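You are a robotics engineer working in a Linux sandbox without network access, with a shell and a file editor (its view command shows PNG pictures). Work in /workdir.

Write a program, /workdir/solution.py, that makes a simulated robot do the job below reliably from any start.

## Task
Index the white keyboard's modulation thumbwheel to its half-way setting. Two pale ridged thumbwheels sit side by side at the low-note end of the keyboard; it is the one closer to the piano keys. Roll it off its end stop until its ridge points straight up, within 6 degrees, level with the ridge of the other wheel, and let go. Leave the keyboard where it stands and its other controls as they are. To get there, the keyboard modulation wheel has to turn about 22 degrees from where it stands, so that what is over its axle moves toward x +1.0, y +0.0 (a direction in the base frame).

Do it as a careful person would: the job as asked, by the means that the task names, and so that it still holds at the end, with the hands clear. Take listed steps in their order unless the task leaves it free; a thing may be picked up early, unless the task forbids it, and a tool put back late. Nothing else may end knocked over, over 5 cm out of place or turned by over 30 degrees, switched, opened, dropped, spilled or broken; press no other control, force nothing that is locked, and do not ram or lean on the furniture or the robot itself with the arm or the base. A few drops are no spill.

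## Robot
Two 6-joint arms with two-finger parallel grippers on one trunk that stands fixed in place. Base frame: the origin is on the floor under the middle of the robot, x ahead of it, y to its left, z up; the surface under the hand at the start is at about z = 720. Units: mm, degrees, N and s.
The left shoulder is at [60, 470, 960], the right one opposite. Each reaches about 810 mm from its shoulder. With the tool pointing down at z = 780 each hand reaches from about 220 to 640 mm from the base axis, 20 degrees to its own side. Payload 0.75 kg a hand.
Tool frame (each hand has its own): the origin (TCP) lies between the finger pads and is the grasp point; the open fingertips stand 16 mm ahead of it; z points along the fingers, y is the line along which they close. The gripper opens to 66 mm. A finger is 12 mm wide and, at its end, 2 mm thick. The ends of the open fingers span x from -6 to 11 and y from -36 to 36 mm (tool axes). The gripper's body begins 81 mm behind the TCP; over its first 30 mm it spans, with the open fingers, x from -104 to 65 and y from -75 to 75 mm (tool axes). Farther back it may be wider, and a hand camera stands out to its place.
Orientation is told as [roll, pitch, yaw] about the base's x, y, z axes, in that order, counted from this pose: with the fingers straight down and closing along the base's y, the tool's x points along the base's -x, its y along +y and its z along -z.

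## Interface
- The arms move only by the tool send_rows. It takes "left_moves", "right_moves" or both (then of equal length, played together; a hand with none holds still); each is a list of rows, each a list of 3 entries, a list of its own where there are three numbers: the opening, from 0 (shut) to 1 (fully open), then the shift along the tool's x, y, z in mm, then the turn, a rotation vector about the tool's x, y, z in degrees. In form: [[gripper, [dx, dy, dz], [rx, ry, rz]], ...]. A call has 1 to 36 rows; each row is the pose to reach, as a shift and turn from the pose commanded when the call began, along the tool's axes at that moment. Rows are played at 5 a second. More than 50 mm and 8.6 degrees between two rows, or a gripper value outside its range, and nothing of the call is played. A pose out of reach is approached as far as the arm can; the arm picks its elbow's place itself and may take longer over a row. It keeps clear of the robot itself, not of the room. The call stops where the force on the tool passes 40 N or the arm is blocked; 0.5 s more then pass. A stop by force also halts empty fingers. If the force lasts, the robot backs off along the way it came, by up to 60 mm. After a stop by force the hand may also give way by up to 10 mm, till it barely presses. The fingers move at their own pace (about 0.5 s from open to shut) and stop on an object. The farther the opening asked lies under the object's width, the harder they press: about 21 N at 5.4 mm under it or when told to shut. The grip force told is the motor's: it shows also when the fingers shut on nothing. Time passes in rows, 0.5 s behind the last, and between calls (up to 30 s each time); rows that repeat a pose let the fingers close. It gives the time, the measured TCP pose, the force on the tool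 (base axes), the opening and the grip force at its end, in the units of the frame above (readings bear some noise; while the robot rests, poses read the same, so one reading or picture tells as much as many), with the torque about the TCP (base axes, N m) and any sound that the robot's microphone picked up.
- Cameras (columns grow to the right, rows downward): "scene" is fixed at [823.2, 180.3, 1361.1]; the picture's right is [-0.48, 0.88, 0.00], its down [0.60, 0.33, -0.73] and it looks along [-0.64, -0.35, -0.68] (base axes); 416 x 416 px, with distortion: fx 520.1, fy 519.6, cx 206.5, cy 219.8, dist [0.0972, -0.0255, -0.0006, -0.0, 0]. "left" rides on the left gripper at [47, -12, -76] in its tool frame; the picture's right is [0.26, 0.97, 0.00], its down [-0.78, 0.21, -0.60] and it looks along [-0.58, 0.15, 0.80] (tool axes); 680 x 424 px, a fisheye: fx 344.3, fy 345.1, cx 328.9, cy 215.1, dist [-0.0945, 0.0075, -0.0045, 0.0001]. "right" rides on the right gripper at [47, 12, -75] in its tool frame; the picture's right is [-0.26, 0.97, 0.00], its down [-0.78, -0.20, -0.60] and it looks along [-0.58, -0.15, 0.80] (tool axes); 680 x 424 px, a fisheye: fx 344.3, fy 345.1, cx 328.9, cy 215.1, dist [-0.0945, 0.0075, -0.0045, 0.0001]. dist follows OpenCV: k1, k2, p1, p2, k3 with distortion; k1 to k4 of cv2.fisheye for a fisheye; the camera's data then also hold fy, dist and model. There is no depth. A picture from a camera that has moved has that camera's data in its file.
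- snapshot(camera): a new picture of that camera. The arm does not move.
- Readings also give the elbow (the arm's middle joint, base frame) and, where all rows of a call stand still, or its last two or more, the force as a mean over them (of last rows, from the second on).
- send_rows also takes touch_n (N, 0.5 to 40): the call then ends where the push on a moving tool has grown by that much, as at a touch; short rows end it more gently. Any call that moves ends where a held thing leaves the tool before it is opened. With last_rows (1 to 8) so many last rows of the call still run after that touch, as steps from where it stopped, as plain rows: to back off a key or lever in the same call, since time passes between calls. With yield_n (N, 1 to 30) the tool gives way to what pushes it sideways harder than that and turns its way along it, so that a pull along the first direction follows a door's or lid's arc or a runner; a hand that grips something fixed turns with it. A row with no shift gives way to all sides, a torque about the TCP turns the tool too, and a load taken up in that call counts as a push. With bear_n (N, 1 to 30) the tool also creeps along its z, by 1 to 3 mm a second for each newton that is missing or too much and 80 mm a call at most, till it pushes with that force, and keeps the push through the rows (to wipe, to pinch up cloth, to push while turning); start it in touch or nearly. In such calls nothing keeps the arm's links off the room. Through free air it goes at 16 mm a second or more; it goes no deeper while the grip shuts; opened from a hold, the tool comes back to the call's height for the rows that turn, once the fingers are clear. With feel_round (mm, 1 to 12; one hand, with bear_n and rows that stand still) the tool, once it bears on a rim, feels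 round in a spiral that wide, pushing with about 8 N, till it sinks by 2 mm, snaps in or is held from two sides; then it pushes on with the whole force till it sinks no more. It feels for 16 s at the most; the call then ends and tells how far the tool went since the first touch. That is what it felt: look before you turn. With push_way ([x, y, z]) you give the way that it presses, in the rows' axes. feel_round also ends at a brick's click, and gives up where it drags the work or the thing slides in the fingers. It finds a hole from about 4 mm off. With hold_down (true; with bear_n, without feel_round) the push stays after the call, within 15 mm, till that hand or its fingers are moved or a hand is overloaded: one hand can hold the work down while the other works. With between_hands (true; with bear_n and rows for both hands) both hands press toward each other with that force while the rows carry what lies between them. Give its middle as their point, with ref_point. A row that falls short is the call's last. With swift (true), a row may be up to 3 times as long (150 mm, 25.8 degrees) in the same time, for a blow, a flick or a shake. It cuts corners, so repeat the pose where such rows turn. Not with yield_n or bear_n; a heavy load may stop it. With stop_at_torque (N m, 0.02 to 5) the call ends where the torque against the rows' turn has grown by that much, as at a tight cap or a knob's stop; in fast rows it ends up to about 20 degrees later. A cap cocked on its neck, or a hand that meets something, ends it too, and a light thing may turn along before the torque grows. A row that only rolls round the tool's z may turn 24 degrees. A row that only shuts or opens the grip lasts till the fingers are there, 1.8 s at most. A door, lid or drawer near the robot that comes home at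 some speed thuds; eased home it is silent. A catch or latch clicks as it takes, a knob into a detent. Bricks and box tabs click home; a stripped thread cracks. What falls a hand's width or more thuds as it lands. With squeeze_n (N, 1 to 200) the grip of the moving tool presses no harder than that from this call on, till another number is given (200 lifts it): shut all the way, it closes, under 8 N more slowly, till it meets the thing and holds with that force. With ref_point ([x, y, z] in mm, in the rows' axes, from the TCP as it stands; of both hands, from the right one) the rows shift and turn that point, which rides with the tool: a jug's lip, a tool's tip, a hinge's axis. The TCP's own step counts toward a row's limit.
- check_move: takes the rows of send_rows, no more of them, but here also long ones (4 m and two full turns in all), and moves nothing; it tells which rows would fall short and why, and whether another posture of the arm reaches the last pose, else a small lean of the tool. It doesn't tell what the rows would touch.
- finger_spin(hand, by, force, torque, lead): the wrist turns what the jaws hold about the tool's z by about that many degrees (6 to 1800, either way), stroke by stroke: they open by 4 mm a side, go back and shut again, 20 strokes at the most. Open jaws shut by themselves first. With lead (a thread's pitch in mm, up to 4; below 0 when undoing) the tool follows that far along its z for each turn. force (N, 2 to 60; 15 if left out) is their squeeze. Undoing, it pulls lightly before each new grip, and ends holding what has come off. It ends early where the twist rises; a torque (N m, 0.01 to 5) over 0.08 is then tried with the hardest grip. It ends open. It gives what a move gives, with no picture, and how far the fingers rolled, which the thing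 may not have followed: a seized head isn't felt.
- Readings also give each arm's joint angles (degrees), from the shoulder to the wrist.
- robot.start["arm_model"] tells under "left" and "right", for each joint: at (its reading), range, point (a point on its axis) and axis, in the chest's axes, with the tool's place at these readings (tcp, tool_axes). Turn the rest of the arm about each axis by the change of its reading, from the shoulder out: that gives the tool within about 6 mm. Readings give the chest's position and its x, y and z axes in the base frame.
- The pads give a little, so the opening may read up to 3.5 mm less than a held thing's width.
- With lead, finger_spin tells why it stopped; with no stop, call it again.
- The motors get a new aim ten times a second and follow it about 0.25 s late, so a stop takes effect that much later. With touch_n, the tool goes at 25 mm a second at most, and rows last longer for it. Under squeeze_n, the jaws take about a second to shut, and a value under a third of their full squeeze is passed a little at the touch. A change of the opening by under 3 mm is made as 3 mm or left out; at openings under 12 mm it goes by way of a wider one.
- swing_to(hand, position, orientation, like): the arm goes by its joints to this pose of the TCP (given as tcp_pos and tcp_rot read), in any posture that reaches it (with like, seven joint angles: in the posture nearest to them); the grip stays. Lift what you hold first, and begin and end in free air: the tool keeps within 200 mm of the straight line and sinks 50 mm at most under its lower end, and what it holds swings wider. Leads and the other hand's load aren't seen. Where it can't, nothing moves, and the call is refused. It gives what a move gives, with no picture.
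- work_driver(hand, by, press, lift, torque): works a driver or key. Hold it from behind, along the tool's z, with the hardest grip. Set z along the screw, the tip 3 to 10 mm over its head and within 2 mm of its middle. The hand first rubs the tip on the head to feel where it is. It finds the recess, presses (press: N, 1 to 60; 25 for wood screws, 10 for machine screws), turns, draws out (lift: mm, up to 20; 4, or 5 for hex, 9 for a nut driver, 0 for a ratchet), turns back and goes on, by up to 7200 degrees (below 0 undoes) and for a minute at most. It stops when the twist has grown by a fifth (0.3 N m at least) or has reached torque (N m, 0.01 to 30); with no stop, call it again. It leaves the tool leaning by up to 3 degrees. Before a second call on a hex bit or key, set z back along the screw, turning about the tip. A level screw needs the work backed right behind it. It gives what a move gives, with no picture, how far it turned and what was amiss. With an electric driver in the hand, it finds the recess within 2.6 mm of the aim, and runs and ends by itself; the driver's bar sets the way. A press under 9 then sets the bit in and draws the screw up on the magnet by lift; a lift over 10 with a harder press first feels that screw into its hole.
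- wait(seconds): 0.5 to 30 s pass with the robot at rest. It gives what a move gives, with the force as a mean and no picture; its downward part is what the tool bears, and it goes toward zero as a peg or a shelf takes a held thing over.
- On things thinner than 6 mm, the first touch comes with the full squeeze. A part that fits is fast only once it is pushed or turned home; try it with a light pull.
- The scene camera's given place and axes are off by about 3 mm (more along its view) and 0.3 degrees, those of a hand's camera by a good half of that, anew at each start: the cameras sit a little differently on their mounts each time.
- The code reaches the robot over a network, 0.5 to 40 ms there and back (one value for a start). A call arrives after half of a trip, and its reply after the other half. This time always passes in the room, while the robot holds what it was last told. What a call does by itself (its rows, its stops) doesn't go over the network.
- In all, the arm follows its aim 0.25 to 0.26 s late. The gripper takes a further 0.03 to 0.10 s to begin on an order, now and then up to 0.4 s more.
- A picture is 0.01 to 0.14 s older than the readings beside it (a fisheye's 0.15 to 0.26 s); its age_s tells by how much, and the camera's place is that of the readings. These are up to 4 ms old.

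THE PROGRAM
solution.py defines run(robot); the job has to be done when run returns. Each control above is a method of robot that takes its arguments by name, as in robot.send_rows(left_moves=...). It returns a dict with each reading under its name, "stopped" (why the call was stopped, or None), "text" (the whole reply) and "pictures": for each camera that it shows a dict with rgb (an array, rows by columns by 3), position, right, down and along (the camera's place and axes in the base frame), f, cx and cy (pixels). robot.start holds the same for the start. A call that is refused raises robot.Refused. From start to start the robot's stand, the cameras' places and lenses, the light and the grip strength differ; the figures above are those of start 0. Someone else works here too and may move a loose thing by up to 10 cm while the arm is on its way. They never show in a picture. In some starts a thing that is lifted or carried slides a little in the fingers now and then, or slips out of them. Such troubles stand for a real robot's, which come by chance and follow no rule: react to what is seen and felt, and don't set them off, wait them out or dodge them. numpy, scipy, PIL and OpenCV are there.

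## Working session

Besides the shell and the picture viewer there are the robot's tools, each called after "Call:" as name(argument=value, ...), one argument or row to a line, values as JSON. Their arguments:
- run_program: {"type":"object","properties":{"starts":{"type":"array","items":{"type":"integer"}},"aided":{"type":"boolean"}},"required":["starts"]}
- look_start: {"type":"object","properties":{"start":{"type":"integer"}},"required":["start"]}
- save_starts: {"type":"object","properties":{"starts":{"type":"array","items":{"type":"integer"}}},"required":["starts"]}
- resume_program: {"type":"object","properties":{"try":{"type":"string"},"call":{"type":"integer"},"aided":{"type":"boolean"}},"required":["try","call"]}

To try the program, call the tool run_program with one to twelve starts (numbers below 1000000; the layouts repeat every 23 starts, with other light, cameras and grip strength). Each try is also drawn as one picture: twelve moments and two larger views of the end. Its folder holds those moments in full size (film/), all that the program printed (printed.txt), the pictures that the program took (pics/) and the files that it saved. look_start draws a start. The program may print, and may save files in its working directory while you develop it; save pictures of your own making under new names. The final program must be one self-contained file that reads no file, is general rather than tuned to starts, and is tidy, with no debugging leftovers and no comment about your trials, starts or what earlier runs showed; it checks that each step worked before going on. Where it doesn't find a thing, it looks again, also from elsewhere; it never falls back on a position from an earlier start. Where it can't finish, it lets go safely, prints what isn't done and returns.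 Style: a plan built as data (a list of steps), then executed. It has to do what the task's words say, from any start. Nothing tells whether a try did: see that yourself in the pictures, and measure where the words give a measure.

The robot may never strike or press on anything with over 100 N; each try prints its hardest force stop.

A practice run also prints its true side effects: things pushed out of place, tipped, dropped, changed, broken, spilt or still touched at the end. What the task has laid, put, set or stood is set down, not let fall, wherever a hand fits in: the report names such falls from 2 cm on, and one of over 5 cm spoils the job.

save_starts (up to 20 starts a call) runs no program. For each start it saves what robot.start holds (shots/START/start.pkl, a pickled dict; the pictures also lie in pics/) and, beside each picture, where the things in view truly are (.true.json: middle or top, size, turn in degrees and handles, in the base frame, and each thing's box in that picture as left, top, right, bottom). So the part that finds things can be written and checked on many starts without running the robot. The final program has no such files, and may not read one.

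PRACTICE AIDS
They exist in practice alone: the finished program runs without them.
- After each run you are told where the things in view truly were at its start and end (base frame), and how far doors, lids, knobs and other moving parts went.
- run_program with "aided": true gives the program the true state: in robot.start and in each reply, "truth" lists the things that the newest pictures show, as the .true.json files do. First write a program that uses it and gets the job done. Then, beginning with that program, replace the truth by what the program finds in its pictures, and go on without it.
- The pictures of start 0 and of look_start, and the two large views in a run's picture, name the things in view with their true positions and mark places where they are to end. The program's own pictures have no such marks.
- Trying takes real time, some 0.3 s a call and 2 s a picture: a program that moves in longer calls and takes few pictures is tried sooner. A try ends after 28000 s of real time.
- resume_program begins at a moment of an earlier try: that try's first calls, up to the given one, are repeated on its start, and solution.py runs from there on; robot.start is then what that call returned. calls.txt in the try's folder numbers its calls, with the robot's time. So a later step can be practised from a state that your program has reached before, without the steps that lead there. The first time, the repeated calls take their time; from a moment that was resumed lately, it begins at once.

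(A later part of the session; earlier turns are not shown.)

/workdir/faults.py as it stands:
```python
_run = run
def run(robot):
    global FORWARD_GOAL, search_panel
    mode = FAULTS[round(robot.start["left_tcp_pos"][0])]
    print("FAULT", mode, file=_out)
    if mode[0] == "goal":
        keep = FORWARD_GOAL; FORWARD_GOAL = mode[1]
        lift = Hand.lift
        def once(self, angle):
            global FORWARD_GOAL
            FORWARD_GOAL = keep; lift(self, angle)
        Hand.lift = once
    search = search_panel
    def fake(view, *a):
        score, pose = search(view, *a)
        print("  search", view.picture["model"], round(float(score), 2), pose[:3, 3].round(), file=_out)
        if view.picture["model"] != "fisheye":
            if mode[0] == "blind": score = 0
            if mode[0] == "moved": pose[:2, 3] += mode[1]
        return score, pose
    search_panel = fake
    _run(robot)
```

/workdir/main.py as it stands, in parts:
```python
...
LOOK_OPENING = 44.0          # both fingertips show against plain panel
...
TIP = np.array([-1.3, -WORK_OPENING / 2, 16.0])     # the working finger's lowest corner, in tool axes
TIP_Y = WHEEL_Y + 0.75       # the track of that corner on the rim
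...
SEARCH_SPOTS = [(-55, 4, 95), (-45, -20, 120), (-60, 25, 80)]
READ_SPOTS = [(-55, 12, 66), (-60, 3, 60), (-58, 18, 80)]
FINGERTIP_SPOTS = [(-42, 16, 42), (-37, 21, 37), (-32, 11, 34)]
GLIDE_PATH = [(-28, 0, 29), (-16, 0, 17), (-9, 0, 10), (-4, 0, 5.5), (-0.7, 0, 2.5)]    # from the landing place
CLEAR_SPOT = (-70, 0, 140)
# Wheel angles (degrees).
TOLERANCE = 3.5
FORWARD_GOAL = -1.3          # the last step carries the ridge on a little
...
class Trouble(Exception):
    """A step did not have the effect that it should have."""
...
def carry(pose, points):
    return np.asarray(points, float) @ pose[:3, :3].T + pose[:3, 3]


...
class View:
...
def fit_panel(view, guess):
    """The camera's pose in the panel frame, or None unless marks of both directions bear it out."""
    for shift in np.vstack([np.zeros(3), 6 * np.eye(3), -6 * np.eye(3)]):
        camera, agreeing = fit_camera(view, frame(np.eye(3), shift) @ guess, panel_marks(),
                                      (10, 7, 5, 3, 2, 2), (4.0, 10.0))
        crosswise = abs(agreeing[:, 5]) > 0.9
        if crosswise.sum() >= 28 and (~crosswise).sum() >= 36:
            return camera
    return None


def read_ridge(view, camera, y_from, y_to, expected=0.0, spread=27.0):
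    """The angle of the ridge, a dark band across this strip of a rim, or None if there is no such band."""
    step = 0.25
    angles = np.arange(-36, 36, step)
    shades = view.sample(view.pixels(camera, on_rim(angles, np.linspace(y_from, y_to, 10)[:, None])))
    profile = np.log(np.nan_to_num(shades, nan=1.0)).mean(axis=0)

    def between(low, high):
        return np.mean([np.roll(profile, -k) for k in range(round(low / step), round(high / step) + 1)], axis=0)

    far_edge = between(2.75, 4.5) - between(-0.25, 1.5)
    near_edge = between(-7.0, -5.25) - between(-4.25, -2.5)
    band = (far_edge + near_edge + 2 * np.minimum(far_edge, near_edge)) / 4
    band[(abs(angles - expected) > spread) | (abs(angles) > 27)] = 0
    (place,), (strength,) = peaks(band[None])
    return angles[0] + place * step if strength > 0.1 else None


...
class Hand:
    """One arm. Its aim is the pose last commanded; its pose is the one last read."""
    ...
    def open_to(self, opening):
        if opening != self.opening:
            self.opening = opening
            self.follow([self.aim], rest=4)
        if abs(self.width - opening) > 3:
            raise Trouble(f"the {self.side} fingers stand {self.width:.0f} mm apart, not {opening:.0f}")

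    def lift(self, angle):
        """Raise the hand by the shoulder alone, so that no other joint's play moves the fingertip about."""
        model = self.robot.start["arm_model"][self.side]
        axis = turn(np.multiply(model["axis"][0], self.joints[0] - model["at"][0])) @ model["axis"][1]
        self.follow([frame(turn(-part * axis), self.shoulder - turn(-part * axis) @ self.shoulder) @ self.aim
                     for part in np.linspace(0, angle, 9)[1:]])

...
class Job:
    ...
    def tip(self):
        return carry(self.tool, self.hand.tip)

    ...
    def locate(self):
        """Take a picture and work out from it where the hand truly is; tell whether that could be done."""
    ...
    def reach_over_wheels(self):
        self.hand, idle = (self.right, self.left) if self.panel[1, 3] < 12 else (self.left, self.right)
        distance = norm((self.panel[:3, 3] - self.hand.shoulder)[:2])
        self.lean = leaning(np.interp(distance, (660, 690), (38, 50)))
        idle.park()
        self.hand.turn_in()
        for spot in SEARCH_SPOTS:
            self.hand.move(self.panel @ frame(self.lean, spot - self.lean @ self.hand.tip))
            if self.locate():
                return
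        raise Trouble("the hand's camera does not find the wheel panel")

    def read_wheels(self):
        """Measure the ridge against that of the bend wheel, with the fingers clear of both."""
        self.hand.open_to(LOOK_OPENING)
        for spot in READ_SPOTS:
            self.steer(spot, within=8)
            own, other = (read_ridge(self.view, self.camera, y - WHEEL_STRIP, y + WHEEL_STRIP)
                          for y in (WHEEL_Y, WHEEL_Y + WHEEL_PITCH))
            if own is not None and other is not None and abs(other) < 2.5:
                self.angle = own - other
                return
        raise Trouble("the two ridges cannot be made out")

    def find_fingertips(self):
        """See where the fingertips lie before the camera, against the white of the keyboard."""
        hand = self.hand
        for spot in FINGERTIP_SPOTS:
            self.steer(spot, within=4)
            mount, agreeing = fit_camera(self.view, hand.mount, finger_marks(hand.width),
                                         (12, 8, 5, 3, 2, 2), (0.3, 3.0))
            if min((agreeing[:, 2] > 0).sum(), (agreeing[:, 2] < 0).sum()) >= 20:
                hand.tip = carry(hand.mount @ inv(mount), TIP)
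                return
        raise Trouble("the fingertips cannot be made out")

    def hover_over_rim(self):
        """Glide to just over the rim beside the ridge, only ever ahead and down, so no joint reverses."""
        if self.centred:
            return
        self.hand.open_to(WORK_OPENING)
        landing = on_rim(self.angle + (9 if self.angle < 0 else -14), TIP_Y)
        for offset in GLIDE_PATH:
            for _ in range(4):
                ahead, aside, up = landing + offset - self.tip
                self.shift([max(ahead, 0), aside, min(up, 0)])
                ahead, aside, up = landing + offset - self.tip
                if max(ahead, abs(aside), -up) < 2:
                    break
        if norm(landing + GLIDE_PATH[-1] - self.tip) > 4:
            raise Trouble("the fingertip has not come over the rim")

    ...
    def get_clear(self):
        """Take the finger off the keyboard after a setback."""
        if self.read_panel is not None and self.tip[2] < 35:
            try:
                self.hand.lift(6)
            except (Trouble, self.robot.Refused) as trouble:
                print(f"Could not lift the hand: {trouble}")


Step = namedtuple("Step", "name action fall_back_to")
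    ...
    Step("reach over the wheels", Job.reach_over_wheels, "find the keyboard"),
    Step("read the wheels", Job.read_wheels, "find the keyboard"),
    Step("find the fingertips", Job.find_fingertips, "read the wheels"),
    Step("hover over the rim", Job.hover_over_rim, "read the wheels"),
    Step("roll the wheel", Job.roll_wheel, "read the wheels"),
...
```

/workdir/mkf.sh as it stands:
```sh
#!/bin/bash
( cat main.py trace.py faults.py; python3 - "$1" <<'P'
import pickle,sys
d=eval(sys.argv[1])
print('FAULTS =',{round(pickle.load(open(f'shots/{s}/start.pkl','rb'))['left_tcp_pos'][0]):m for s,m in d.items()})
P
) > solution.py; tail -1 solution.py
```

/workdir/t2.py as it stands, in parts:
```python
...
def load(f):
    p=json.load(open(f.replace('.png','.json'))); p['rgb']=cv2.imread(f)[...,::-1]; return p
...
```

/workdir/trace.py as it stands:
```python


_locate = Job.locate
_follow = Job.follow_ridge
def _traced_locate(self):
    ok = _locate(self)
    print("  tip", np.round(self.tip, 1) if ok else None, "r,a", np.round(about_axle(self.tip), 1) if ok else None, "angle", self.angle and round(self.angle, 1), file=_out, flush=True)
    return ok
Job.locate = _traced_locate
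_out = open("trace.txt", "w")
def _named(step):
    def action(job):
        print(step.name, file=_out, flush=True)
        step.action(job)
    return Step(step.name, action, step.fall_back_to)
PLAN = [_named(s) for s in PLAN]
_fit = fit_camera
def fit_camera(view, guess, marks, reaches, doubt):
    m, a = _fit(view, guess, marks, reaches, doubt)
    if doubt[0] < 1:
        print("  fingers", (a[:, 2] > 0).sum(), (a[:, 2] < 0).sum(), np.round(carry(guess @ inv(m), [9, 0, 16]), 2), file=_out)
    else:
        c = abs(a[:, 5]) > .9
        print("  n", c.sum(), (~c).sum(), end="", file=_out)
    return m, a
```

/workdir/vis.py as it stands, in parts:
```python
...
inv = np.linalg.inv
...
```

```bash
cd /workdir && cp main.py main_v1.py && python3 - <<'P'
s=open('main.py').read()
def rep(a,b):
    global s
    assert s.count(a)==1,a
    s=s.replace(a,b)
rep('''READ_SPOTS = [(-55, 12, 66), (-60, 3, 60), (-58, 18, 80)]
FINGERTIP_SPOTS = [(-42, 16, 42), (-37, 21, 37), (-32, 11, 34)]
''','''FINGERTIP_SPOTS = [(-40, 18, 42), (-36, 22, 39), (-45, 24, 45)]
READ_SPOTS = [(-55, TIP_Y, 66), (-62, TIP_Y + 8, 74), (-52, TIP_Y - 4, 84)]
''')
rep("TOLERANCE = 3.5","TOLERANCE = 4.5")
rep("crosswise.sum() >= 28 and (~crosswise).sum() >= 36","crosswise.sum() >= 20 and (~crosswise).sum() >= 50")
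rep('''    """The angle of the ridge, a dark band across this strip of a rim, or None if there is no such band."""
''','''    """The ridge's angle on this strip of a rim, or None. It shows as a grey band with a darker near foot."""
''')
rep('''    far_edge = between(2.75, 4.5) - between(-0.25, 1.5)
    near_edge = between(-7.0, -5.25) - between(-4.25, -2.5)
    band = (far_edge + near_edge + 2 * np.minimum(far_edge, near_edge)) / 4
''','''    crest, foot = between(-0.25, 1.5), between(-4.25, -2.5)
    far_edge, near_edge, rise = between(2.75, 4.5) - crest, between(-7.0, -5.25) - foot, crest - foot
    band = (far_edge + near_edge + rise) / 4 + (np.minimum(far_edge, near_edge) + np.minimum(rise, 0)) / 2
''')
rep('''            if self.locate():
                return
        raise Trouble("the hand's camera does not find the wheel panel")
''','''            if self.locate():
                break
        else:
            raise Trouble("the hand's camera does not find the wheel panel")
        if norm((self.read_panel - self.panel)[:2, 3]) > 45:
            raise Trouble("the keyboard no longer stands where it was seen")
''')
a=s.index("    def read_wheels(self):"); b=s.index("    def find_fingertips(self):"); c=s.index("    def hover_over_rim(self):")
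s=s[:a]+s[b:c]+s[a:b]+s[c:]
rep('''        hand = self.hand
        for spot in FINGERTIP_SPOTS:''','''        hand = self.hand
        hand.open_to(LOOK_OPENING)
        for spot in FINGERTIP_SPOTS:''')
rep('''.sum()) >= 20:
                hand.tip = carry(hand.mount @ inv(mount), TIP)
                return''','''.sum()) >= 16:
                hand.tip = carry(hand.mount @ inv(mount), TIP)
                hand.lift(5)
                return''')
rep('''    Step("read the wheels", Job.read_wheels, "find the keyboard"),
    Step("find the fingertips", Job.find_fingertips, "read the wheels"),
''','''    Step("find the fingertips", Job.find_fingertips, "reach over the wheels"),
    Step("read the wheels", Job.read_wheels, "find the keyboard"),
''')
rep("self.tip[2] < 35:","self.tip[2] < 50:")
open('main.py','w').write(s)
t=open('trace.py').read()
t+='''
def _traced_follow(self, before):
    _follow(self, before)
    print("  ->", round(self.angle, 1), file=_out, flush=True)
Job.follow_ridge = _traced_follow
_take = Hand.take_reading
def _traced_take(self, reply):
    _take(self, reply)
    if reply.get("sound") or "click" in reply.get("text", ""):
        print("  SOUND", reply.get("sound"), file=_out, flush=True)
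Hand.take_reading = _traced_take
'''
open('trace.py','w').write(t)
P
cat > tr.sh <<'P'
#!/bin/bash
sed -e 's/  */ /g' -e 's/r,a \[[^]]*\] //' -e 's/angle .*//' -e 's/ tip//' -e 's/ n [0-9]* [0-9]*//g' $1/trace.txt | awk '/^ /{printf "%s",$0;next}{printf "\n%s:",$0}' | sed -e 's/\[ /[/g' -e 's/  */ /g' -e 's/ -> /→/g'; echo
P
./mkf.sh "{0:('goal',8),9:('goal',8),11:('goal',10),4:('moved',(-60,-80))}"
```

```text
FAULTS = {333: ('goal', 10), 344: ('goal', 8), 328: ('moved', (-60, -80))}
```

Call:
run_program(
  starts=[0,9,11],
  aided=true,
)

```text
start 0: the program ran to its end; ended at 48 s after 59 calls; force stops 0; side effects: none; picture: runs/010_start0/film.png
truly, at the start (base frame, mm): keyboard modulation wheel middle [499.0, -60.0, 759.0], turned to -22.0 degrees (shut -22.0, open 22.0); middle d key middle [497.0, -285.0, 750.0], turned to -0.0 degrees (shut 0.0, open 4.0); middle c key middle [498.0, -263.0, 750.0], turned to -0.0 degrees (shut 0.0, open 4.0); middle e key middle [498.0, -307.0, 750.0], turned to -0.0 degrees (shut 0.0, open 4.0); low b key middle [497.0, -246.0, 750.0], turned to -0.0 degrees (shut 0.0, open 4.0); middle f key middle [497.0, -324.0, 750.0], turned to -0.0 degrees (shut 0.0, open 4.0); middle c sharp key middle [521.0, -274.0, 755.0], turned to -0.0 degrees (shut 0.0, open 4.0); middle d sharp key middle [521.0, -296.0, 755.0], turned to -0.0 degrees (shut 0.0, open 4.0); low a key middle [496.0, -224.0, 750.0], turned to -0.0 degrees (shut 0.0, open 4.0); middle g key middle [496.0, -346.0, 750.0], turned to -0.0 degrees (shut 0.0, open 4.0); low a sharp key middle [521.0, -236.0, 755.0], turned to -0.0 degrees (shut 0.0, open 4.0); middle f sharp key middle [521.0, -334.0, 755.0], turned to -0.0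 degrees (shut 0.0, open 4.0); low g key middle [496.0, -203.0, 750.0], turned to -0.0 degrees (shut 0.0, open 4.0); middle a key middle [496.0, -367.0, 750.0], turned to -0.0 degrees (shut 0.0, open 4.0); low g sharp key middle [521.0, -214.0, 755.0], turned to -0.0 degrees (shut 0.0, open 4.0); middle g sharp key middle [521.0, -356.0, 755.0], turned to -0.0 degrees (shut 0.0, open 4.0)
truly, at the end (base frame, mm): keyboard modulation wheel middle [508.0, -60.0, 760.0], turned to -0.6 degrees (shut -22.0, open 22.0); keyboard scale button middle [488.0, -92.0, 760.0], slid to -0.0 (shut 0.0, open 2.0); keyboard chord button middle [508.0, -92.0, 760.0], slid to -0.0 (shut 0.0, open 2.0); keyboard bend wheel middle [508.0, -32.0, 760.0], turned to 0.0 degrees (shut -22.0, open 22.0); low c key middle [498.0, -120.0, 750.0], turned to -0.0 degrees (shut 0.0, open 4.0); keyboard arpeggio button middle [528.0, -92.0, 760.0], slid to -0.0 (shut 0.0, open 2.0); low d key middle [497.0, -142.0, 750.0], turned to -0.0 degrees (shut 0.0, open 4.0); low c sharp key middle [521.0, -131.0, 755.0], turned to -0.0 degrees (shut 0.0, open 4.0); low e key middle [498.0, -164.0, 750.0], turned to -0.0 degrees (shut 0.0, open 4.0); low d sharp key middle [521.0, -154.0, 755.0], turned to -0.0 degrees (shut 0.0, open 4.0); low f key middle [497.0, -181.0, 750.0], turned to -0.0 degrees (shut 0.0, open 4.0); keyboard octave up button middle [572.0, -52.0, 760.0], slid to -0.0 (shut 0.0, open 2.0); keyboard octave down button middle [572.0, -26.0, 760.0], slid to -0.0 (shut 0.0, open 2.0); low f sharp key middle [521.0, -191.0, 755.0], turned to -0.0 degrees (shut 0.0, open 4.0); low g key middle [496.0, -203.0, 750.0], turned to -0.0 degrees (shut 0.0, open 4.0); keyboard gate knob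 middle [588.0, -115.0, 766.0], turned to 170.0 degrees (shut 0.0, open 280.0)
truly, parts that move: keyboard modulation wheel turns from -22 (shut) to 22 (open) degrees: -22 at the start, -22 to -0.6 on the way, -0.6 at the end; middle d key turns from 0 (shut) to 4 (open) degrees: -0 at the start, -0 to -0 on the way, -0 at the end; middle c key turns from 0 (shut) to 4 (open) degrees: -0 at the start, -0 to -0 on the way, -0 at the end; middle e key turns from 0 (shut) to 4 (open) degrees: -0 at the start, -0 to -0 on the way, -0 at the end; low b key turns from 0 (shut) to 4 (open) degrees: -0 at the start, -0 to -0 on the way, -0 at the end; middle f key turns from 0 (shut) to 4 (open) degrees: -0 at the start, -0 to -0 on the way, -0 at the end; middle c sharp key turns from 0 (shut) to 4 (open) degrees: -0 at the start, -0 to -0 on the way, -0 at the end; middle d sharp key turns from 0 (shut) to 4 (open) degrees: -0 at the start, -0 to -0 on the way, -0 at the end
Done: the ridge stands -0.5 degrees from that of the other wheel.

start 9: the program ran to its end; ended at 49 s after 61 calls; force stops 0; side effects: none; picture: runs/010_start9/film.png
truly, at the start (base frame, mm): keyboard modulation wheel middle [499.0, -60.0, 759.0], turned to -22.0 degrees (shut -22.0, open 22.0); low f key middle [497.0, -181.0, 750.0], turned to -0.0 degrees (shut 0.0, open 4.0); low g key middle [496.0, -203.0, 750.0], turned to -0.0 degrees (shut 0.0, open 4.0); low e key middle [498.0, -164.0, 750.0], turned to -0.0 degrees (shut 0.0, open 4.0); low a key middle [496.0, -224.0, 750.0], turned to -0.0 degrees (shut 0.0, open 4.0); low d key middle [497.0, -142.0, 750.0], turned to -0.0 degrees (shut 0.0, open 4.0); keyboard scale button middle [488.0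, -92.0, 760.0], slid to -0.0 (shut 0.0, open 2.0); low b key middle [497.0, -246.0, 750.0], turned to -0.0 degrees (shut 0.0, open 4.0); low c key middle [498.0, -120.0, 750.0], turned to -0.0 degrees (shut 0.0, open 4.0); low f sharp key middle [521.0, -191.0, 755.0], turned to -0.0 degrees (shut 0.0, open 4.0); low g sharp key middle [521.0, -214.0, 755.0], turned to -0.0 degrees (shut 0.0, open 4.0); low d sharp key middle [521.0, -154.0, 755.0], turned to -0.0 degrees (shut 0.0, open 4.0); middle c key middle [498.0, -263.0, 750.0], turned to -0.0 degrees (shut 0.0, open 4.0); low a sharp key middle [521.0, -236.0, 755.0], turned to -0.0 degrees (shut 0.0, open 4.0); keyboard chord button middle [508.0, -92.0, 760.0], slid to -0.0 (shut 0.0, open 2.0); low c sharp key middle [521.0, -131.0, 755.0], turned to -0.0 degrees (shut 0.0, open 4.0)
truly, at the end (base frame, mm): keyboard modulation wheel middle [508.0, -60.0, 760.0], turned to 0.8 degrees (shut -22.0, open 22.0); keyboard scale button middle [488.0, -92.0, 760.0], slid to -0.0 (shut 0.0, open 2.0); keyboard chord button middle [508.0, -92.0, 760.0], slid to -0.0 (shut 0.0, open 2.0); keyboard bend wheel middle [508.0, -32.0, 760.0], turned to 0.0 degrees (shut -22.0, open 22.0); keyboard arpeggio button middle [528.0, -92.0, 760.0], slid to -0.0 (shut 0.0, open 2.0); low c key middle [498.0, -120.0, 750.0], turned to -0.0 degrees (shut 0.0, open 4.0); low d key middle [497.0, -142.0, 750.0], turned to -0.0 degrees (shut 0.0, open 4.0); low c sharp key middle [521.0, -131.0, 755.0], turned to -0.0 degrees (shut 0.0, open 4.0); low e key middle [498.0, -164.0, 750.0], turned to -0.0 degrees (shut 0.0, open 4.0); low d sharp key middle [521.0, -154.0, 755.0], turned to -0.0 degrees (shut 0.0, open 4.0);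 low f key middle [497.0, -181.0, 750.0], turned to -0.0 degrees (shut 0.0, open 4.0); keyboard octave up button middle [572.0, -52.0, 760.0], slid to -0.0 (shut 0.0, open 2.0); keyboard octave down button middle [572.0, -26.0, 760.0], slid to -0.0 (shut 0.0, open 2.0); low f sharp key middle [521.0, -191.0, 755.0], turned to -0.0 degrees (shut 0.0, open 4.0); low g key middle [496.0, -203.0, 750.0], turned to -0.0 degrees (shut 0.0, open 4.0); keyboard gate knob middle [588.0, -115.0, 766.0], turned to 170.0 degrees (shut 0.0, open 280.0)
truly, parts that move: keyboard modulation wheel turns from -22 (shut) to 22 (open) degrees: -22 at the start, -22 to 0.8 on the way, 0.8 at the end; low f key turns from 0 (shut) to 4 (open) degrees: -0 at the start, -0 to -0 on the way, -0 at the end; low g key turns from 0 (shut) to 4 (open) degrees: -0 at the start, -0 to -0 on the way, -0 at the end; low e key turns from 0 (shut) to 4 (open) degrees: -0 at the start, -0 to -0 on the way, -0 at the end; low a key turns from 0 (shut) to 4 (open) degrees: -0 at the start, -0 to -0 on the way, -0 at the end; low d key turns from 0 (shut) to 4 (open) degrees: -0 at the start, -0 to -0 on the way, -0 at the end; keyboard scale button slides from 0 (shut) to 2 (open) mm: -0 at the start, -0 to -0 on the way, -0 at the end; low b key turns from 0 (shut) to 4 (open) degrees: -0 at the start, -0 to -0 on the way, -0 at the end
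Done: the ridge stands +0.7 degrees from that of the other wheel.

start 11: the program ran to its end; ended at 48 s after 63 calls; force stops 0; side effects: none; picture: runs/010_start11/film.png
truly, at the start (base frame, mm): keyboard modulation wheel middle [499.0, -10.0, 759.0], turned to -22.0 degrees (shut -22.0, open 22.0); low b key middle [497.0, -196.0, 750.0], turned to -0.0 degrees (shut 0.0, open 4.0); middle c key middle [498.0, -213.0, 750.0], turned to -0.0 degrees (shut 0.0, open 4.0); middle d key middle [497.0, -235.0, 750.0], turned to -0.0 degrees (shut 0.0, open 4.0); low a key middle [496.0, -174.0, 750.0], turned to -0.0 degrees (shut 0.0, open 4.0); middle e key middle [498.0, -257.0, 750.0], turned to -0.0 degrees (shut 0.0, open 4.0); low g key middle [496.0, -153.0, 750.0], turned to -0.0 degrees (shut 0.0, open 4.0); middle f key middle [497.0, -274.0, 750.0], turned to -0.0 degrees (shut 0.0, open 4.0); middle c sharp key middle [521.0, -224.0, 755.0], turned to -0.0 degrees (shut 0.0, open 4.0); low a sharp key middle [521.0, -186.0, 755.0], turned to -0.0 degrees (shut 0.0, open 4.0); low f key middle [497.0, -131.0, 750.0], turned to -0.0 degrees (shut 0.0, open 4.0); middle d sharp key middle [521.0, -246.0, 755.0], turned to -0.0 degrees (shut 0.0, open 4.0); low g sharp key middle [521.0, -164.0, 755.0], turned to -0.0 degrees (shut 0.0, open 4.0); middle g key middle [496.0, -296.0, 750.0], turned to -0.0 degrees (shut 0.0, open 4.0); low e key middle [498.0, -114.0, 750.0], turned to -0.0 degrees (shut 0.0, open 4.0); low f sharp key middle [521.0, -141.0, 755.0], turned to -0.0 degrees (shut 0.0, open 4.0)
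truly, at the end (base frame, mm): keyboard modulation wheel middle [508.0, -10.0, 760.0], turned to -1.0 degrees (shut -22.0, open 22.0); keyboard scale button middle [488.0, -42.0, 760.0], slid to -0.0 (shut 0.0, open 2.0); keyboard chord button middle [508.0, -42.0, 760.0], slid to -0.0 (shut 0.0, open 2.0); keyboard bend wheel middle [508.0, 18.0, 760.0], turned to 0.0 degrees (shut -22.0, open 22.0); keyboard arpeggio button middle [528.0, -42.0, 760.0], slid to -0.0 (shut 0.0, open 2.0); low c key middle [498.0, -70.0, 750.0], turned to -0.0 degrees (shut 0.0, open 4.0); low d key middle [497.0, -92.0, 750.0], turned to -0.0 degrees (shut 0.0, open 4.0); low c sharp key middle [521.0, -81.0, 755.0], turned to -0.0 degrees (shut 0.0, open 4.0); low e key middle [498.0, -114.0, 750.0], turned to -0.0 degrees (shut 0.0, open 4.0); low d sharp key middle [521.0, -104.0, 755.0], turned to -0.0 degrees (shut 0.0, open 4.0); low f key middle [497.0, -131.0, 750.0], turned to -0.0 degrees (shut 0.0, open 4.0); keyboard octave up button middle [572.0, -2.0, 760.0], slid to -0.0 (shut 0.0, open 2.0); keyboard octave down button middle [572.0, 24.0, 760.0], slid to -0.0 (shut 0.0, open 2.0); low f sharp key middle [521.0, -141.0, 755.0], turned to -0.0 degrees (shut 0.0, open 4.0); keyboard gate knob middle [588.0, -65.0, 766.0], turned to 170.0 degrees (shut 0.0, open 280.0); low g key middle [496.0, -153.0, 750.0], turned to -0.0 degrees (shut 0.0, open 4.0)
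truly, parts that move: keyboard modulation wheel turns from -22 (shut) to 22 (open) degrees: -22 at the start, -22 to -1 on the way, -1 at the end; low b key turns from 0 (shut) to 4 (open) degrees: -0 at the start, -0 to -0 on the way, -0 at the end; middle c key turns from 0 (shut) to 4 (open) degrees: -0 at the start, -0 to -0 on the way, -0 at the end; middle d key turns from 0 (shut) to 4 (open) degrees: -0 at the start, -0 to -0 on the way, -0 at the end; low a key turns from 0 (shut) to 4 (open) degrees: -0 at the start, -0 to -0 on the way, -0 at the end; middle e key turns from 0 (shut) to 4 (open) degrees: -0 at the start, -0 to -0 on the way, -0 at the end; low g key turns from 0 (shut) to 4 (open) degrees: -0 at the start, -0 to -0 on the way, -0 at the end; middle f key turns from 0 (shut) to 4 (open) degrees: -0 at the start, -0 to -0 on the way, -0 at the end
Done: the ridge stands -1.0 degrees from that of the other wheel.
```

```bash
cd /workdir && for s in 0 9 11; do ./tr.sh runs/010_start$s; done; python3 - <<'P'
s=open('/workdir/faults.py').read()
s=s.replace("FORWARD_GOAL = keep; lift(self, angle)","if angle == 6: FORWARD_GOAL = keep\n            lift(self, angle)")
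s=s.replace('FAULTS[round(robot.start["left_tcp_pos"][0])]','FAULTS[round(robot.start["left_tcp_pos"][0]), round(robot.start["left_tcp_pos"][1])]')
open('/workdir/faults.py','w').write(s)
s=open('/workdir/mkf.sh').read()
s=s.replace("round(pickle.load(open(f'shots/{s}/start.pkl','rb'))['left_tcp_pos'][0])","tuple(round(v) for v in pickle.load(open(f'shots/{s}/start.pkl','rb'))['left_tcp_pos'][:2])")
open('/workdir/mkf.sh','w').write(s)
P
./mkf.sh "{0:('goal',8),1:('goal',7),2:('goal',11)}"
```

```text
FAULT ('goal', 10):
find the keyboard: search radial 0.86 [510. -66. 758.]
reach over the wheels: search fisheye 0.67 [510. -66. 746.] [-60.6 4.1 101.5] 
find the fingertips: [-41.7 17.7 39. ] fingers 26 27 [10.13 -0.85 16.62]
read the wheels: [-50.4 -1. 72.9] [-56.8 0.2 70.2] 
hover over the rim: [-38.3 1.7 49.4] [-34.2 1.9 38. ] [-23.2 1.1 25.8] [-15.8 1. 19.9] [-10.4 2.2 15.2] [-7.9 1.8 11.2] 
roll the wheel: [-7. 1.6 10.3]→-22.3 [-5.6 2.1 9.6]→-20.6 [-4.3 2.2 9.8]→-17.9 [-3.3 2.2 9.9]→-16.2 [-1.4 2.2 10.1]→-12.5 [-0.4 2.2 10.1]→-10.5 [0.2 2.2 10.1]→-9.6 [1.7 2.2 10.1]→-6.6 [3.1 3.1 10. ]→-4.6 [3.2 3.5 10. ]→-4.5 [3.8 3.8 9.9]→-4.5 [4.9 3.3 9.8]→-4.9 [6. 3.5 9.6]→-3.0 [7.2 2.9 9.3]→-1.0
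let go:
check the ridge: [-52.3 -0.6 71.9] 
withdraw:

FAULT ('goal', 8):
find the keyboard: search radial 0.88 [518. -58. 758.]
reach over the wheels: search fisheye 0.68 [512. -70. 758.] [-55. 14.2 100.7] 
find the fingertips: [-44.6 20.2 40. ] [-40.4 18.5 40.4] fingers 25 26 [12.56 1.27 16.87]
read the wheels: [-52. 5.6 71.9] 
hover over the rim: [-39.8 3.7 53.8] [-34.9 2.2 38.8] [-23.6 1.5 25.5] [-15.3 1.5 19.3] [-11.9 1.9 14.2] [-7.3 1.2 12.3] 
roll the wheel: [-6.2 1.8 10.9]→-22.1 [-5.7 2. 10.8]→-22.0 [-5.4 1.7 9.6]→-22.0 [-4.5 2.4 9.7]→-20.8 [-2.9 2.4 9.9]→-17.7 [-1.6 2.4 10. ]→-15.3 [-0.1 2.4 10. ]→-12.5 [1.1 2.4 10. ]→-10.3 [2.2 2.4 9.9]→-8.5 [3.6 2.5 9.8]→-5.7 [4.5 4.3 9.7]→-5.5 [5. 4.8 9.7]→-5.0 [6.2 4.3 9.5]→-2.8 [7. 3.9 9.3]→-1.4 [7.8 3.2 9.1]→0.3
let go:
check the ridge: [-51.8 4.7 68.7] 
withdraw:

FAULT ('goal', 10):
find the keyboard: search radial 0.82 [512. -12. 758.]
reach over the wheels: search fisheye 0.73 [506. -2. 758.] [-50.4 -6.4 100.6] 
find the fingertips: [-40.7 17.9 40.2] fingers 22 27 [7.65 2.81 19.53]
read the wheels: [-52.6 7. 73.5] [-57.8 2.7 67.5] 
hover over the rim: [-37.6 2.1 58.5] [-34.6 2.1 38. ] [-23.3 0.9 26.4] [-15.3 2.2 19. ] [-10.9 1.9 14.5] [-8.9 0.8 11.4] 
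roll the wheel: [-7.6 0.7 10.3]→-22.2 [-6.3 1.5 9.7]→-22.0 [-4.5 2.1 10. ]→-19.3 [-4. 2.1 10.1]→-18.1 [-3.5 2.1 10.1]→-17.2 [-1.9 2.2 10.3]→-14.1 [-1. 2.2 10.3]→-12.3 [0.6 2.2 10.3]→-9.3 [3. 2.2 10.2]→-5.0 [3.1 2.9 10.2]→-4.8 [3.2 3.2 10.2]→-4.9 [3.7 3.9 10.1]→-4.8 [4.7 3.6 10. ]→-4.8 [5. 3.6 10. ]→-4.8 [6.2 2.6 9.8]→-3.6 [7.2 2.1 9.6]→-1.2
let go:
check the ridge: [-53.4 6.6 68.6] 
withdraw:
FAULTS = {(333, 120): ('goal', 8), (386, 158): ('goal', 7), (372, 191): ('goal', 11)}
```

Call:
run_program(
  starts=[0,1,2],
  aided=true,
)

```text
start 0: the program ran to its end; ended at 113 s after 165 calls; force stops 0; side effects: none; picture: runs/011_start0/film.png
truly, at the start (base frame, mm): keyboard modulation wheel middle [499.0, -60.0, 759.0], turned to -22.0 degrees (shut -22.0, open 22.0); middle d key middle [497.0, -285.0, 750.0], turned to -0.0 degrees (shut 0.0, open 4.0); middle c key middle [498.0, -263.0, 750.0], turned to -0.0 degrees (shut 0.0, open 4.0); middle e key middle [498.0, -307.0, 750.0], turned to -0.0 degrees (shut 0.0, open 4.0); low b key middle [497.0, -246.0, 750.0], turned to -0.0 degrees (shut 0.0, open 4.0); middle f key middle [497.0, -324.0, 750.0], turned to -0.0 degrees (shut 0.0, open 4.0); middle c sharp key middle [521.0, -274.0, 755.0], turned to -0.0 degrees (shut 0.0, open 4.0); middle d sharp key middle [521.0, -296.0, 755.0], turned to -0.0 degrees (shut 0.0, open 4.0); low a key middle [496.0, -224.0, 750.0], turned to -0.0 degrees (shut 0.0, open 4.0); middle g key middle [496.0, -346.0, 750.0], turned to -0.0 degrees (shut 0.0, open 4.0); low a sharp key middle [521.0, -236.0, 755.0], turned to -0.0 degrees (shut 0.0, open 4.0); middle f sharp key middle [521.0, -334.0, 755.0], turned to -0.0 degrees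 (shut 0.0, open 4.0); low g key middle [496.0, -203.0, 750.0], turned to -0.0 degrees (shut 0.0, open 4.0); middle a key middle [496.0, -367.0, 750.0], turned to -0.0 degrees (shut 0.0, open 4.0); low g sharp key middle [521.0, -214.0, 755.0], turned to -0.0 degrees (shut 0.0, open 4.0); middle g sharp key middle [521.0, -356.0, 755.0], turned to -0.0 degrees (shut 0.0, open 4.0)
truly, at the end (base frame, mm): keyboard modulation wheel middle [508.0, -60.0, 760.0], turned to 0.3 degrees (shut -22.0, open 22.0); keyboard scale button middle [488.0, -92.0, 760.0], slid to -0.0 (shut 0.0, open 2.0); keyboard chord button middle [508.0, -92.0, 760.0], slid to -0.0 (shut 0.0, open 2.0); keyboard bend wheel middle [508.0, -32.0, 760.0], turned to 0.0 degrees (shut -22.0, open 22.0); keyboard arpeggio button middle [528.0, -92.0, 760.0], slid to -0.0 (shut 0.0, open 2.0); low c key middle [498.0, -120.0, 750.0], turned to -0.0 degrees (shut 0.0, open 4.0); low d key middle [497.0, -142.0, 750.0], turned to -0.0 degrees (shut 0.0, open 4.0); low c sharp key middle [521.0, -131.0, 755.0], turned to -0.0 degrees (shut 0.0, open 4.0); low e key middle [498.0, -164.0, 750.0], turned to -0.0 degrees (shut 0.0, open 4.0); low d sharp key middle [521.0, -154.0, 755.0], turned to -0.0 degrees (shut 0.0, open 4.0); low f key middle [497.0, -181.0, 750.0], turned to -0.0 degrees (shut 0.0, open 4.0); keyboard octave up button middle [572.0, -52.0, 760.0], slid to -0.0 (shut 0.0, open 2.0); keyboard octave down button middle [572.0, -26.0, 760.0], slid to -0.0 (shut 0.0, open 2.0); low f sharp key middle [521.0, -191.0, 755.0], turned to -0.0 degrees (shut 0.0, open 4.0); keyboard gate knob middle [588.0, -115.0, 766.0], turned to 170.0 degrees (shut 0.0, open 280.0); low g key middle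 [496.0, -203.0, 750.0], turned to -0.0 degrees (shut 0.0, open 4.0)
truly, parts that move: keyboard modulation wheel turns from -22 (shut) to 22 (open) degrees: -22 at the start, -22 to 10.5 on the way, 0.3 at the end; middle d key turns from 0 (shut) to 4 (open) degrees: -0 at the start, -0 to -0 on the way, -0 at the end; middle c key turns from 0 (shut) to 4 (open) degrees: -0 at the start, -0 to -0 on the way, -0 at the end; middle e key turns from 0 (shut) to 4 (open) degrees: -0 at the start, -0 to -0 on the way, -0 at the end; low b key turns from 0 (shut) to 4 (open) degrees: -0 at the start, -0 to -0 on the way, -0 at the end; middle f key turns from 0 (shut) to 4 (open) degrees: -0 at the start, -0 to -0 on the way, -0 at the end; middle c sharp key turns from 0 (shut) to 4 (open) degrees: -0 at the start, -0 to -0 on the way, -0 at the end; middle d sharp key turns from 0 (shut) to 4 (open) degrees: -0 at the start, -0 to -0 on the way, -0 at the end
Setback in 'check the ridge': the ridge stands at +9.6 degrees
Setback in 'check the ridge': the ridge stands at -6.2 degrees
Done: the ridge stands +0.2 degrees from that of the other wheel.

start 1: the program ran to its end; ended at 114 s after 177 calls; force stops 0; side effects: none; picture: runs/011_start1/film.png
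truly, at the start (base frame, mm): keyboard modulation wheel middle [499.0, 40.0, 759.0], turned to -22.0 degrees (shut -22.0, open 22.0); mono synth tune knob middle [524.0, 201.0, 772.0], turned to 60.0 degrees (shut 0.0, open 280.0); mono synth noise knob middle [554.0, 172.0, 780.0], turned to 30.0 degrees (shut 0.0, open 280.0); low g key middle [496.0, -103.0, 750.0], turned to -0.0 degrees (shut 0.0, open 4.0); low f key middle [497.0, -81.0, 750.0], turned to -0.0 degrees (shut 0.0, open 4.0); mono synth detune knob middle [553.0, 202.0, 780.0], turned to 150.0 degrees (shut 0.0, open 280.0); low a key middle [496.0, -124.0, 750.0], turned to -0.0 degrees (shut 0.0, open 4.0); low e key middle [498.0, -64.0, 750.0], turned to -0.0 degrees (shut 0.0, open 4.0); keyboard bend wheel middle [508.0, 68.0, 760.0], turned to 0.0 degrees (shut -22.0, open 22.0); low d key middle [497.0, -42.0, 750.0], turned to -0.0 degrees (shut 0.0, open 4.0); mono synth tone button middle [526.0, 246.0, 766.0], slid to -0.0 (shut 0.0, open 2.0); low b key middle [497.0, -146.0, 750.0], turned to -0.0 degrees (shut 0.0, open 4.0); keyboard scale button middle [488.0, 8.0, 760.0], slid to -0.0 (shut 0.0, open 2.0); mono synth sub wave knob middle [553.0, 232.0, 780.0], turned to 140.0 degrees (shut 0.0, open 280.0); low c key middle [498.0, -20.0, 750.0], turned to -0.0 degrees (shut 0.0, open 4.0); middle c key middle [498.0, -163.0, 750.0], turned to -0.0 degrees (shut 0.0, open 4.0)
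truly, at the end (base frame, mm): keyboard modulation wheel middle [508.0, 40.0, 760.0], turned to -0.6 degrees (shut -22.0, open 22.0); keyboard scale button middle [488.0, 8.0, 760.0], slid to -0.0 (shut 0.0, open 2.0); keyboard chord button middle [508.0, 8.0, 760.0], slid to -0.0 (shut 0.0, open 2.0); keyboard bend wheel middle [508.0, 68.0, 760.0], turned to 0.0 degrees (shut -22.0, open 22.0); keyboard arpeggio button middle [528.0, 8.0, 760.0], slid to -0.0 (shut 0.0, open 2.0); low c key middle [498.0, -20.0, 750.0], turned to -0.0 degrees (shut 0.0, open 4.0); low d key middle [497.0, -42.0, 750.0], turned to -0.0 degrees (shut 0.0, open 4.0); low c sharp key middle [521.0, -31.0, 755.0], turned to -0.0 degrees (shut 0.0, open 4.0); low e key middle [498.0, -64.0, 750.0], turned to -0.0 degrees (shut 0.0, open 4.0); low d sharp key middle [521.0, -54.0, 755.0], turned to -0.0 degrees (shut 0.0, open 4.0); keyboard octave up button middle [572.0, 48.0, 760.0], slid to -0.0 (shut 0.0, open 2.0); low f key middle [497.0, -81.0, 750.0], turned to -0.0 degrees (shut 0.0, open 4.0); keyboard octave down button middle [572.0, 74.0, 760.0], slid to -0.0 (shut 0.0, open 2.0); low f sharp key middle [521.0, -91.0, 755.0], turned to -0.0 degrees (shut 0.0, open 4.0); keyboard gate knob middle [588.0, -15.0, 766.0], turned to 170.0 degrees (shut 0.0, open 280.0); low g key middle [496.0, -103.0, 750.0], turned to -0.0 degrees (shut 0.0, open 4.0)
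truly, parts that move: keyboard modulation wheel turns from -22 (shut) to 22 (open) degrees: -22 at the start, -22 to 7.3 on the way, -0.6 at the end; mono synth tune knob turns from 0 (shut) to 280 (open) degrees: 60 at the start, 60 to 60 on the way, 60 at the end; mono synth noise knob turns from 0 (shut) to 280 (open) degrees: 30 at the start, 30 to 30 on the way, 30 at the end; low g key turns from 0 (shut) to 4 (open) degrees: -0 at the start, -0 to -0 on the way, -0 at the end; low f key turns from 0 (shut) to 4 (open) degrees: -0 at the start, -0 to -0 on the way, -0 at the end; mono synth detune knob turns from 0 (shut) to 280 (open) degrees: 150 at the start, 150 to 150 on the way, 150 at the end; low a key turns from 0 (shut) to 4 (open) degrees: -0 at the start, -0 to -0 on the way, -0 at the end; low e key turns from 0 (shut) to 4 (open) degrees: -0 at the start, -0 to -0 on the way, -0 at the end
Setback in 'check the ridge': the ridge stands at +7.0 degrees
Setback in 'check the ridge': the ridge stands at -7.1 degrees
Done: the ridge stands -0.6 degrees from that of the other wheel.

start 2: the program ran to its end; ended at 78 s after 114 calls; force stops 0; side effects: none; picture: runs/011_start2/film.png
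truly, at the start (base frame, mm): keyboard modulation wheel middle [499.0, -10.0, 759.0], turned to -22.0 degrees (shut -22.0, open 22.0); mono synth tune knob middle [524.0, 152.0, 772.0], turned to 60.0 degrees (shut 0.0, open 280.0); mono synth tone button middle [526.0, 197.0, 766.0], slid to -0.0 (shut 0.0, open 2.0); mono synth sub wave knob middle [553.0, 182.0, 780.0], turned to 140.0 degrees (shut 0.0, open 280.0); mono synth sub octave knob middle [552.0, 212.0, 780.0], turned to 70.0 degrees (shut 0.0, open 280.0); mono synth detune knob middle [553.0, 152.0, 780.0], turned to 150.0 degrees (shut 0.0, open 280.0); mono synth drive knob middle [549.0, 248.0, 780.0], turned to 60.0 degrees (shut 0.0, open 280.0); mono synth noise knob middle [554.0, 122.0, 780.0], turned to 30.0 degrees (shut 0.0, open 280.0); mono synth resonance knob middle [548.0, 280.0, 780.0], turned to 80.0 degrees (shut 0.0, open 280.0); mono synth wave knob middle [582.0, 183.0, 790.0], turned to 70.0 degrees (shut 0.0, open 280.0); mono synth range knob middle [582.0, 213.0, 790.0], turned to 140.0 degrees (shut 0.0, open 280.0); mono synth width knob middle [583.0, 153.0, 790.0], turned to 140.0 degrees (shut 0.0, open 280.0); mono synth level knob middle [583.0, 123.0, 790.0], turned to 200.0 degrees (shut 0.0, open 280.0); mono synth cutoff knob middle [579.0, 264.0, 789.0], turned to 120.0 degrees (shut 0.0, open 280.0); mono synth drift knob middle [550.0, 316.0, 780.0], turned to 90.0 degrees (shut 0.0, open 280.0); keyboard bend wheel middle [508.0, 18.0, 760.0], turned to 0.0 degrees (shut -22.0, open 22.0)
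truly, at the end (base frame, mm): keyboard modulation wheel middle [506.0, -10.0, 760.0], turned to -4.6 degrees (shut -22.0, open 22.0); keyboard scale button middle [488.0, -42.0, 760.0], slid to -0.0 (shut 0.0, open 2.0); keyboard chord button middle [508.0, -42.0, 760.0], slid to -0.0 (shut 0.0, open 2.0); keyboard bend wheel middle [508.0, 18.0, 760.0], turned to -0.0 degrees (shut -22.0, open 22.0); keyboard arpeggio button middle [528.0, -42.0, 760.0], slid to -0.0 (shut 0.0, open 2.0); low c key middle [498.0, -70.0, 750.0], turned to -0.0 degrees (shut 0.0, open 4.0); low d key middle [497.0, -92.0, 750.0], turned to -0.0 degrees (shut 0.0, open 4.0); low c sharp key middle [521.0, -81.0, 755.0], turned to -0.0 degrees (shut 0.0, open 4.0); low e key middle [498.0, -114.0, 750.0], turned to -0.0 degrees (shut 0.0, open 4.0); low d sharp key middle [521.0, -103.0, 755.0], turned to -0.0 degrees (shut 0.0, open 4.0); low f key middle [497.0, -131.0, 750.0], turned to -0.0 degrees (shut 0.0, open 4.0); keyboard octave up button middle [572.0, -2.0, 760.0], slid to -0.0 (shut 0.0, open 2.0); keyboard octave down button middle [572.0, 24.0, 760.0], slid to -0.0 (shut 0.0, open 2.0); low f sharp key middle [521.0, -141.0, 755.0], turned to -0.0 degrees (shut 0.0, open 4.0); low g key middle [496.0, -153.0, 750.0], turned to -0.0 degrees (shut 0.0, open 4.0); keyboard gate knob middle [588.0, -65.0, 766.0], turned to 170.0 degrees (shut 0.0, open 280.0)
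truly, parts that move: keyboard modulation wheel turns from -22 (shut) to 22 (open) degrees: -22 at the start, -22 to 11.4 on the way, -4.6 at the end; mono synth tune knob turns from 0 (shut) to 280 (open) degrees: 60 at the start, 60 to 60 on the way, 60 at the end; mono synth tone button slides from 0 (shut) to 2 (open) mm: -0 at the start, -0 to -0 on the way, -0 at the end; mono synth sub wave knob turns from 0 (shut) to 280 (open) degrees: 140 at the start, 140 to 140 on the way, 140 at the end; mono synth sub octave knob turns from 0 (shut) to 280 (open) degrees: 70 at the start, 70 to 70 on the way, 70 at the end; mono synth detune knob turns from 0 (shut) to 280 (open) degrees: 150 at the start, 150 to 150 on the way, 150 at the end; mono synth drive knob turns from 0 (shut) to 280 (open) degrees: 60 at the start, 60 to 60 on the way, 60 at the end; mono synth noise knob turns from 0 (shut) to 280 (open) degrees: 30 at the start, 30 to 30 on the way, 30 at the end
Setback in 'roll the wheel': the fingertip has slid off the rim
Done: the ridge stands -4.5 degrees from that of the other wheel.
```

```bash
cd /workdir && for s in 0 1 2; do ./tr.sh runs/011_start$s | grep -E '^(hover|roll|check|FAULT)'; done
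```

```text
FAULT ('goal', 8):
hover over the rim: [-38.6 0.4 48.4] [-34.7 1.9 38. ] [-22.9 1.1 26.8] [-15.9 1.7 19. ] [-11.1 2.1 14.8] [-7.4 1.1 12.2] 
roll the wheel: [-6.8 1. 10.5]→-22.3 [-4.9 1.4 9.8]→-20.0 [-4.1 1.5 9.8]→-18.8 [-2.6 1.6 10. ]→-16.0 [-1.7 1.6 10. ]→-14.2 [-0.5 1.6 10.1]→-11.9 [1.1 1.6 10.1]→-9.2 [2.2 1.6 10. ]→-7.1 [4.1 2.8 9.8]→-4.2 [4.4 3.5 9.8]→-4.1 [5. 3.6 9.7]→-4.4 [7.2 3. 9.4]→-0.9 [8.6 2.6 9. ]→1.8 [10.5 1.8 8.4]→6.0 [12.6 1.3 7.5]→10.2
check the ridge: [-48.5 -2.1 70. ] [-57.6 -2.5 65.8] 
hover over the rim: [-32.3 1.8 50.5] [-30.5 2.1 40. ] [-17.9 1. 24.7] [-10.1 2.1 20.6] [-6.5 1.3 15.6] [-2.9 1.3 13. ] 
roll the wheel: [-2.9 1.5 12.2]→9.7 [-3.1 2.4 12.4]→9.6 [-3.1 3. 11.8]→9.7 [-4.7 4.4 11.3]→9.7 [-5.4 3.9 9.7]→9.6 [-5.8 4. 9.5]→8.7 [-6.3 4.1 9.3]→7.8 [-9.2 4.2 8.5]→2.3 [-10. 4.1 8.2]→0.9 [-12.9 4.2 6.9]→-5.1
check the ridge: [-50.9 -2.3 70.9] 
hover over the rim: [-27.7 -0.2 50.9] [-25. 2.7 38.8] [-14.8 2.2 27.2] [-8.1 2.2 19.9] [-2. 1.5 14.9] [1.6 1.4 13. ] 
roll the wheel: [2.5 2.4 12.5]→-6.3 [2.9 2.9 12.5]→-6.2 [2.6 2.5 10.7]→-6.3 [3.3 2.2 10.1]→-5.8 [3.8 2.2 10. ]→-5.2 [5.1 2.4 9.8]→-3.7 [5.5 2.7 9.8]→-3.8 [5.6 2.8 9.8]→-3.7 [6.1 3.2 9.7]→-3.8 [6.3 3.3 9.7]→-3.6 [7.2 2.9 9.4]→-3.6 [7.6 3. 9.3]→-3.5 [8.3 2.7 9.1]→-3.4 [8.7 2.9 9. ]→-3.6 [9.2 2.7 8.9]→-3.7 [9.4 2.7 8.8]→-3.5 [10.1 2.3 8.6]→-3.7 [10.5 2.4 8.5]→-2.4 [10.7 2.5 8.4]→-2.2 [11. 2.6 8.3]→-1.5 [11.5 2.3 8.1]→-0.3
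check the ridge: [-49.4 -0.3 73.6] [-57.1 -1.2 69.3] 
FAULT ('goal', 7):
hover over the rim: [-35.6 -1. 49.2] [-32.4 -3. 44. ] [-31.8 1.5 37.7] [-26.5 5.9 21.5] [-22.4 -0.3 21.4] [-16.6 1.9 19.5] [-11.6 2.6 15.1] [-7.8 1.1 11.4] 
roll the wheel: [-7.4 1.3 10.3]→-21.6 [-6.8 0.7 9.9]→-21.3 [-6.1 0.4 10. ]→-20.1 [-5.3 0.3 10.1]→-18.8 [-3.8 0.3 10.4]→-15.9 [-1.8 0.3 10.6]→-11.9 [-1.2 0.3 10.6]→-10.8 [-0.1 0.3 10.6]→-8.8 [1.3 0.3 10.6]→-6.2 [2.8 -0.3 10.5]→-4.5 [4.2 -0.4 10.4]→-4.5 [5.9 -0.5 10.1]→-3.0 [7.1 0.5 9.9]→-0.8 [9.2 1.3 9.3]→3.4 [9.8 0.8 9.1]→4.6 [11.2 1.3 8.7]→7.1
check the ridge: [-51.9 -4.7 72.4] [-56.3 2.5 66.3] 
hover over the rim: [-31.8 -0.4 58.4] [-29. -2.3 43.2] [-28.4 -0.1 39.2] [-22.2 6.7 21.5] [-18.6 1. 21.3] [-13.4 -0.1 20.5] [-8.7 3. 14.9] [-4.9 0.9 12.7] 
roll the wheel: [-4.5 1. 12.2]→7.0 [-4.3 1. 11.9]→7.1 [-3.9 0.3 12.2]→7.1 [-4.5 -0.7 11.9]→7.0 [-5.4 -0.5 10.4]→7.0 [-5.8 -0.5 10. ]→6.5 [-6.2 -0.5 9.9]→5.8 [-7.5 -0.6 9.5]→3.3 [-8.3 -0.6 9.2]→1.8 [-9.7 -0.6 8.8]→-1.0 [-11.9 -0.7 7.9]→-5.2
check the ridge: [-53.3 -2.9 68.8] 
hover over the rim: [-26.9 -0.5 59.7] [-24.5 -2.7 43.7] [-24.6 2.4 36.5] [-16.3 5. 25.2] [-14. 0.1 25. ] [-9.2 2.4 20.4] [-2.9 1.2 15.2] [0.7 1.6 12.5] 
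roll the wheel: [1.1 1.1 11. ]→-7.2 [1.5 0.5 10.7]→-6.9 [2.1 0.2 10.6]→-6.0 [3.2 0.2 10.6]→-4.0 [3.8 -0.1 10.5]→-4.2 [4.1 -0.6 10.5]→-4.0 [4.5 -0.9 10.4]→-3.9 [5.4 -0.5 10.3]→-3.7 [6. -0.1 10.2]→-3.6 [6.6 0.2 10.1]→-4.1 [7.2 0.8 9.9]→-4.0 [7.3 0.8 9.9]→-4.1 [8.2 1.4 9.6]→-4.3 [8.4 1.3 9.6]→-4.2 [9. 1.3 9.4]→-3.8 [9.2 1.3 9.4]→-3.8 [10.1 1.3 9.1]→-2.7 [10.3 1.2 9. ]→-2.3 [11. 1.3 8.8]→-1.0
check the ridge: [-53.1 -4.4 72.2] [-57. 0.8 67. ] 
FAULT ('goal', 11):
hover over the rim: [-36.7 2.2 58.7] [-33.4 2.9 43.6] [-32.6 2.9 39. ] [-25. -3.3 21.8] [-21.9 1.7 21.8] [-16.7 3.2 19.3] [-10.8 1.3 14.1] [-7.8 1.2 11. ] 
roll the wheel: [-6.6 1.7 10.4]→-21.6 [-5.5 2.5 9.8]→-20.6 [-4.7 2.5 9.9]→-19.1 [-4. 2.5 10. ]→-17.9 [-2.9 2.6 10.1]→-15.8 [-0.9 2.6 10.2]→-12.1 [0.7 2.6 10.3]→-9.2 [1.5 2.6 10.2]→-7.7 [3.2 3.2 10.1]→-5.0 [4.3 4.9 10. ]→-5.0 [4.7 5. 10. ]→-5.0 [6.8 3.4 9.6]→-4.3 [8. 2.4 9.3]→-4.1 [9.8 2.3 8.8]→-3.7 [11.7 2.7 8.1]→0.0 [13. 1.6 7.5]→2.9 [13.9 0.8 7.2]→4.8 [16.8 1.1 5.9]→10.1 [17. 1.1 5.9]→10.4 [17.4 1. 5.8] 
hover over the rim: [-31.8 -0.7 57.4] [-30.1 1.4 37.2] [-16.8 1.5 27.7] [-11.4 2.4 20.5] [-6. 2.7 15.8] [-3.6 1.5 13.2] 
roll the wheel: [-3.5 1.1 11.9]→10.5 [-2.9 1.4 12.2]→10.5 [-2.9 1.3 11.5]→10.5 [-4.3 2.2 10.1]→10.4 [-4.6 2.6 10. ]→10.2 [-4.7 2.7 9.8]→10.0 [-5. 2.8 9.7]→9.4 [-5.4 2.8 9.6]→8.6 [-7.2 2.9 9.2]→5.3 [-8.9 2.9 8.7]→2.0 [-11.1 3.1 7.9]→-2.2
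check the ridge: [-52.4 2. 71.1] 
```

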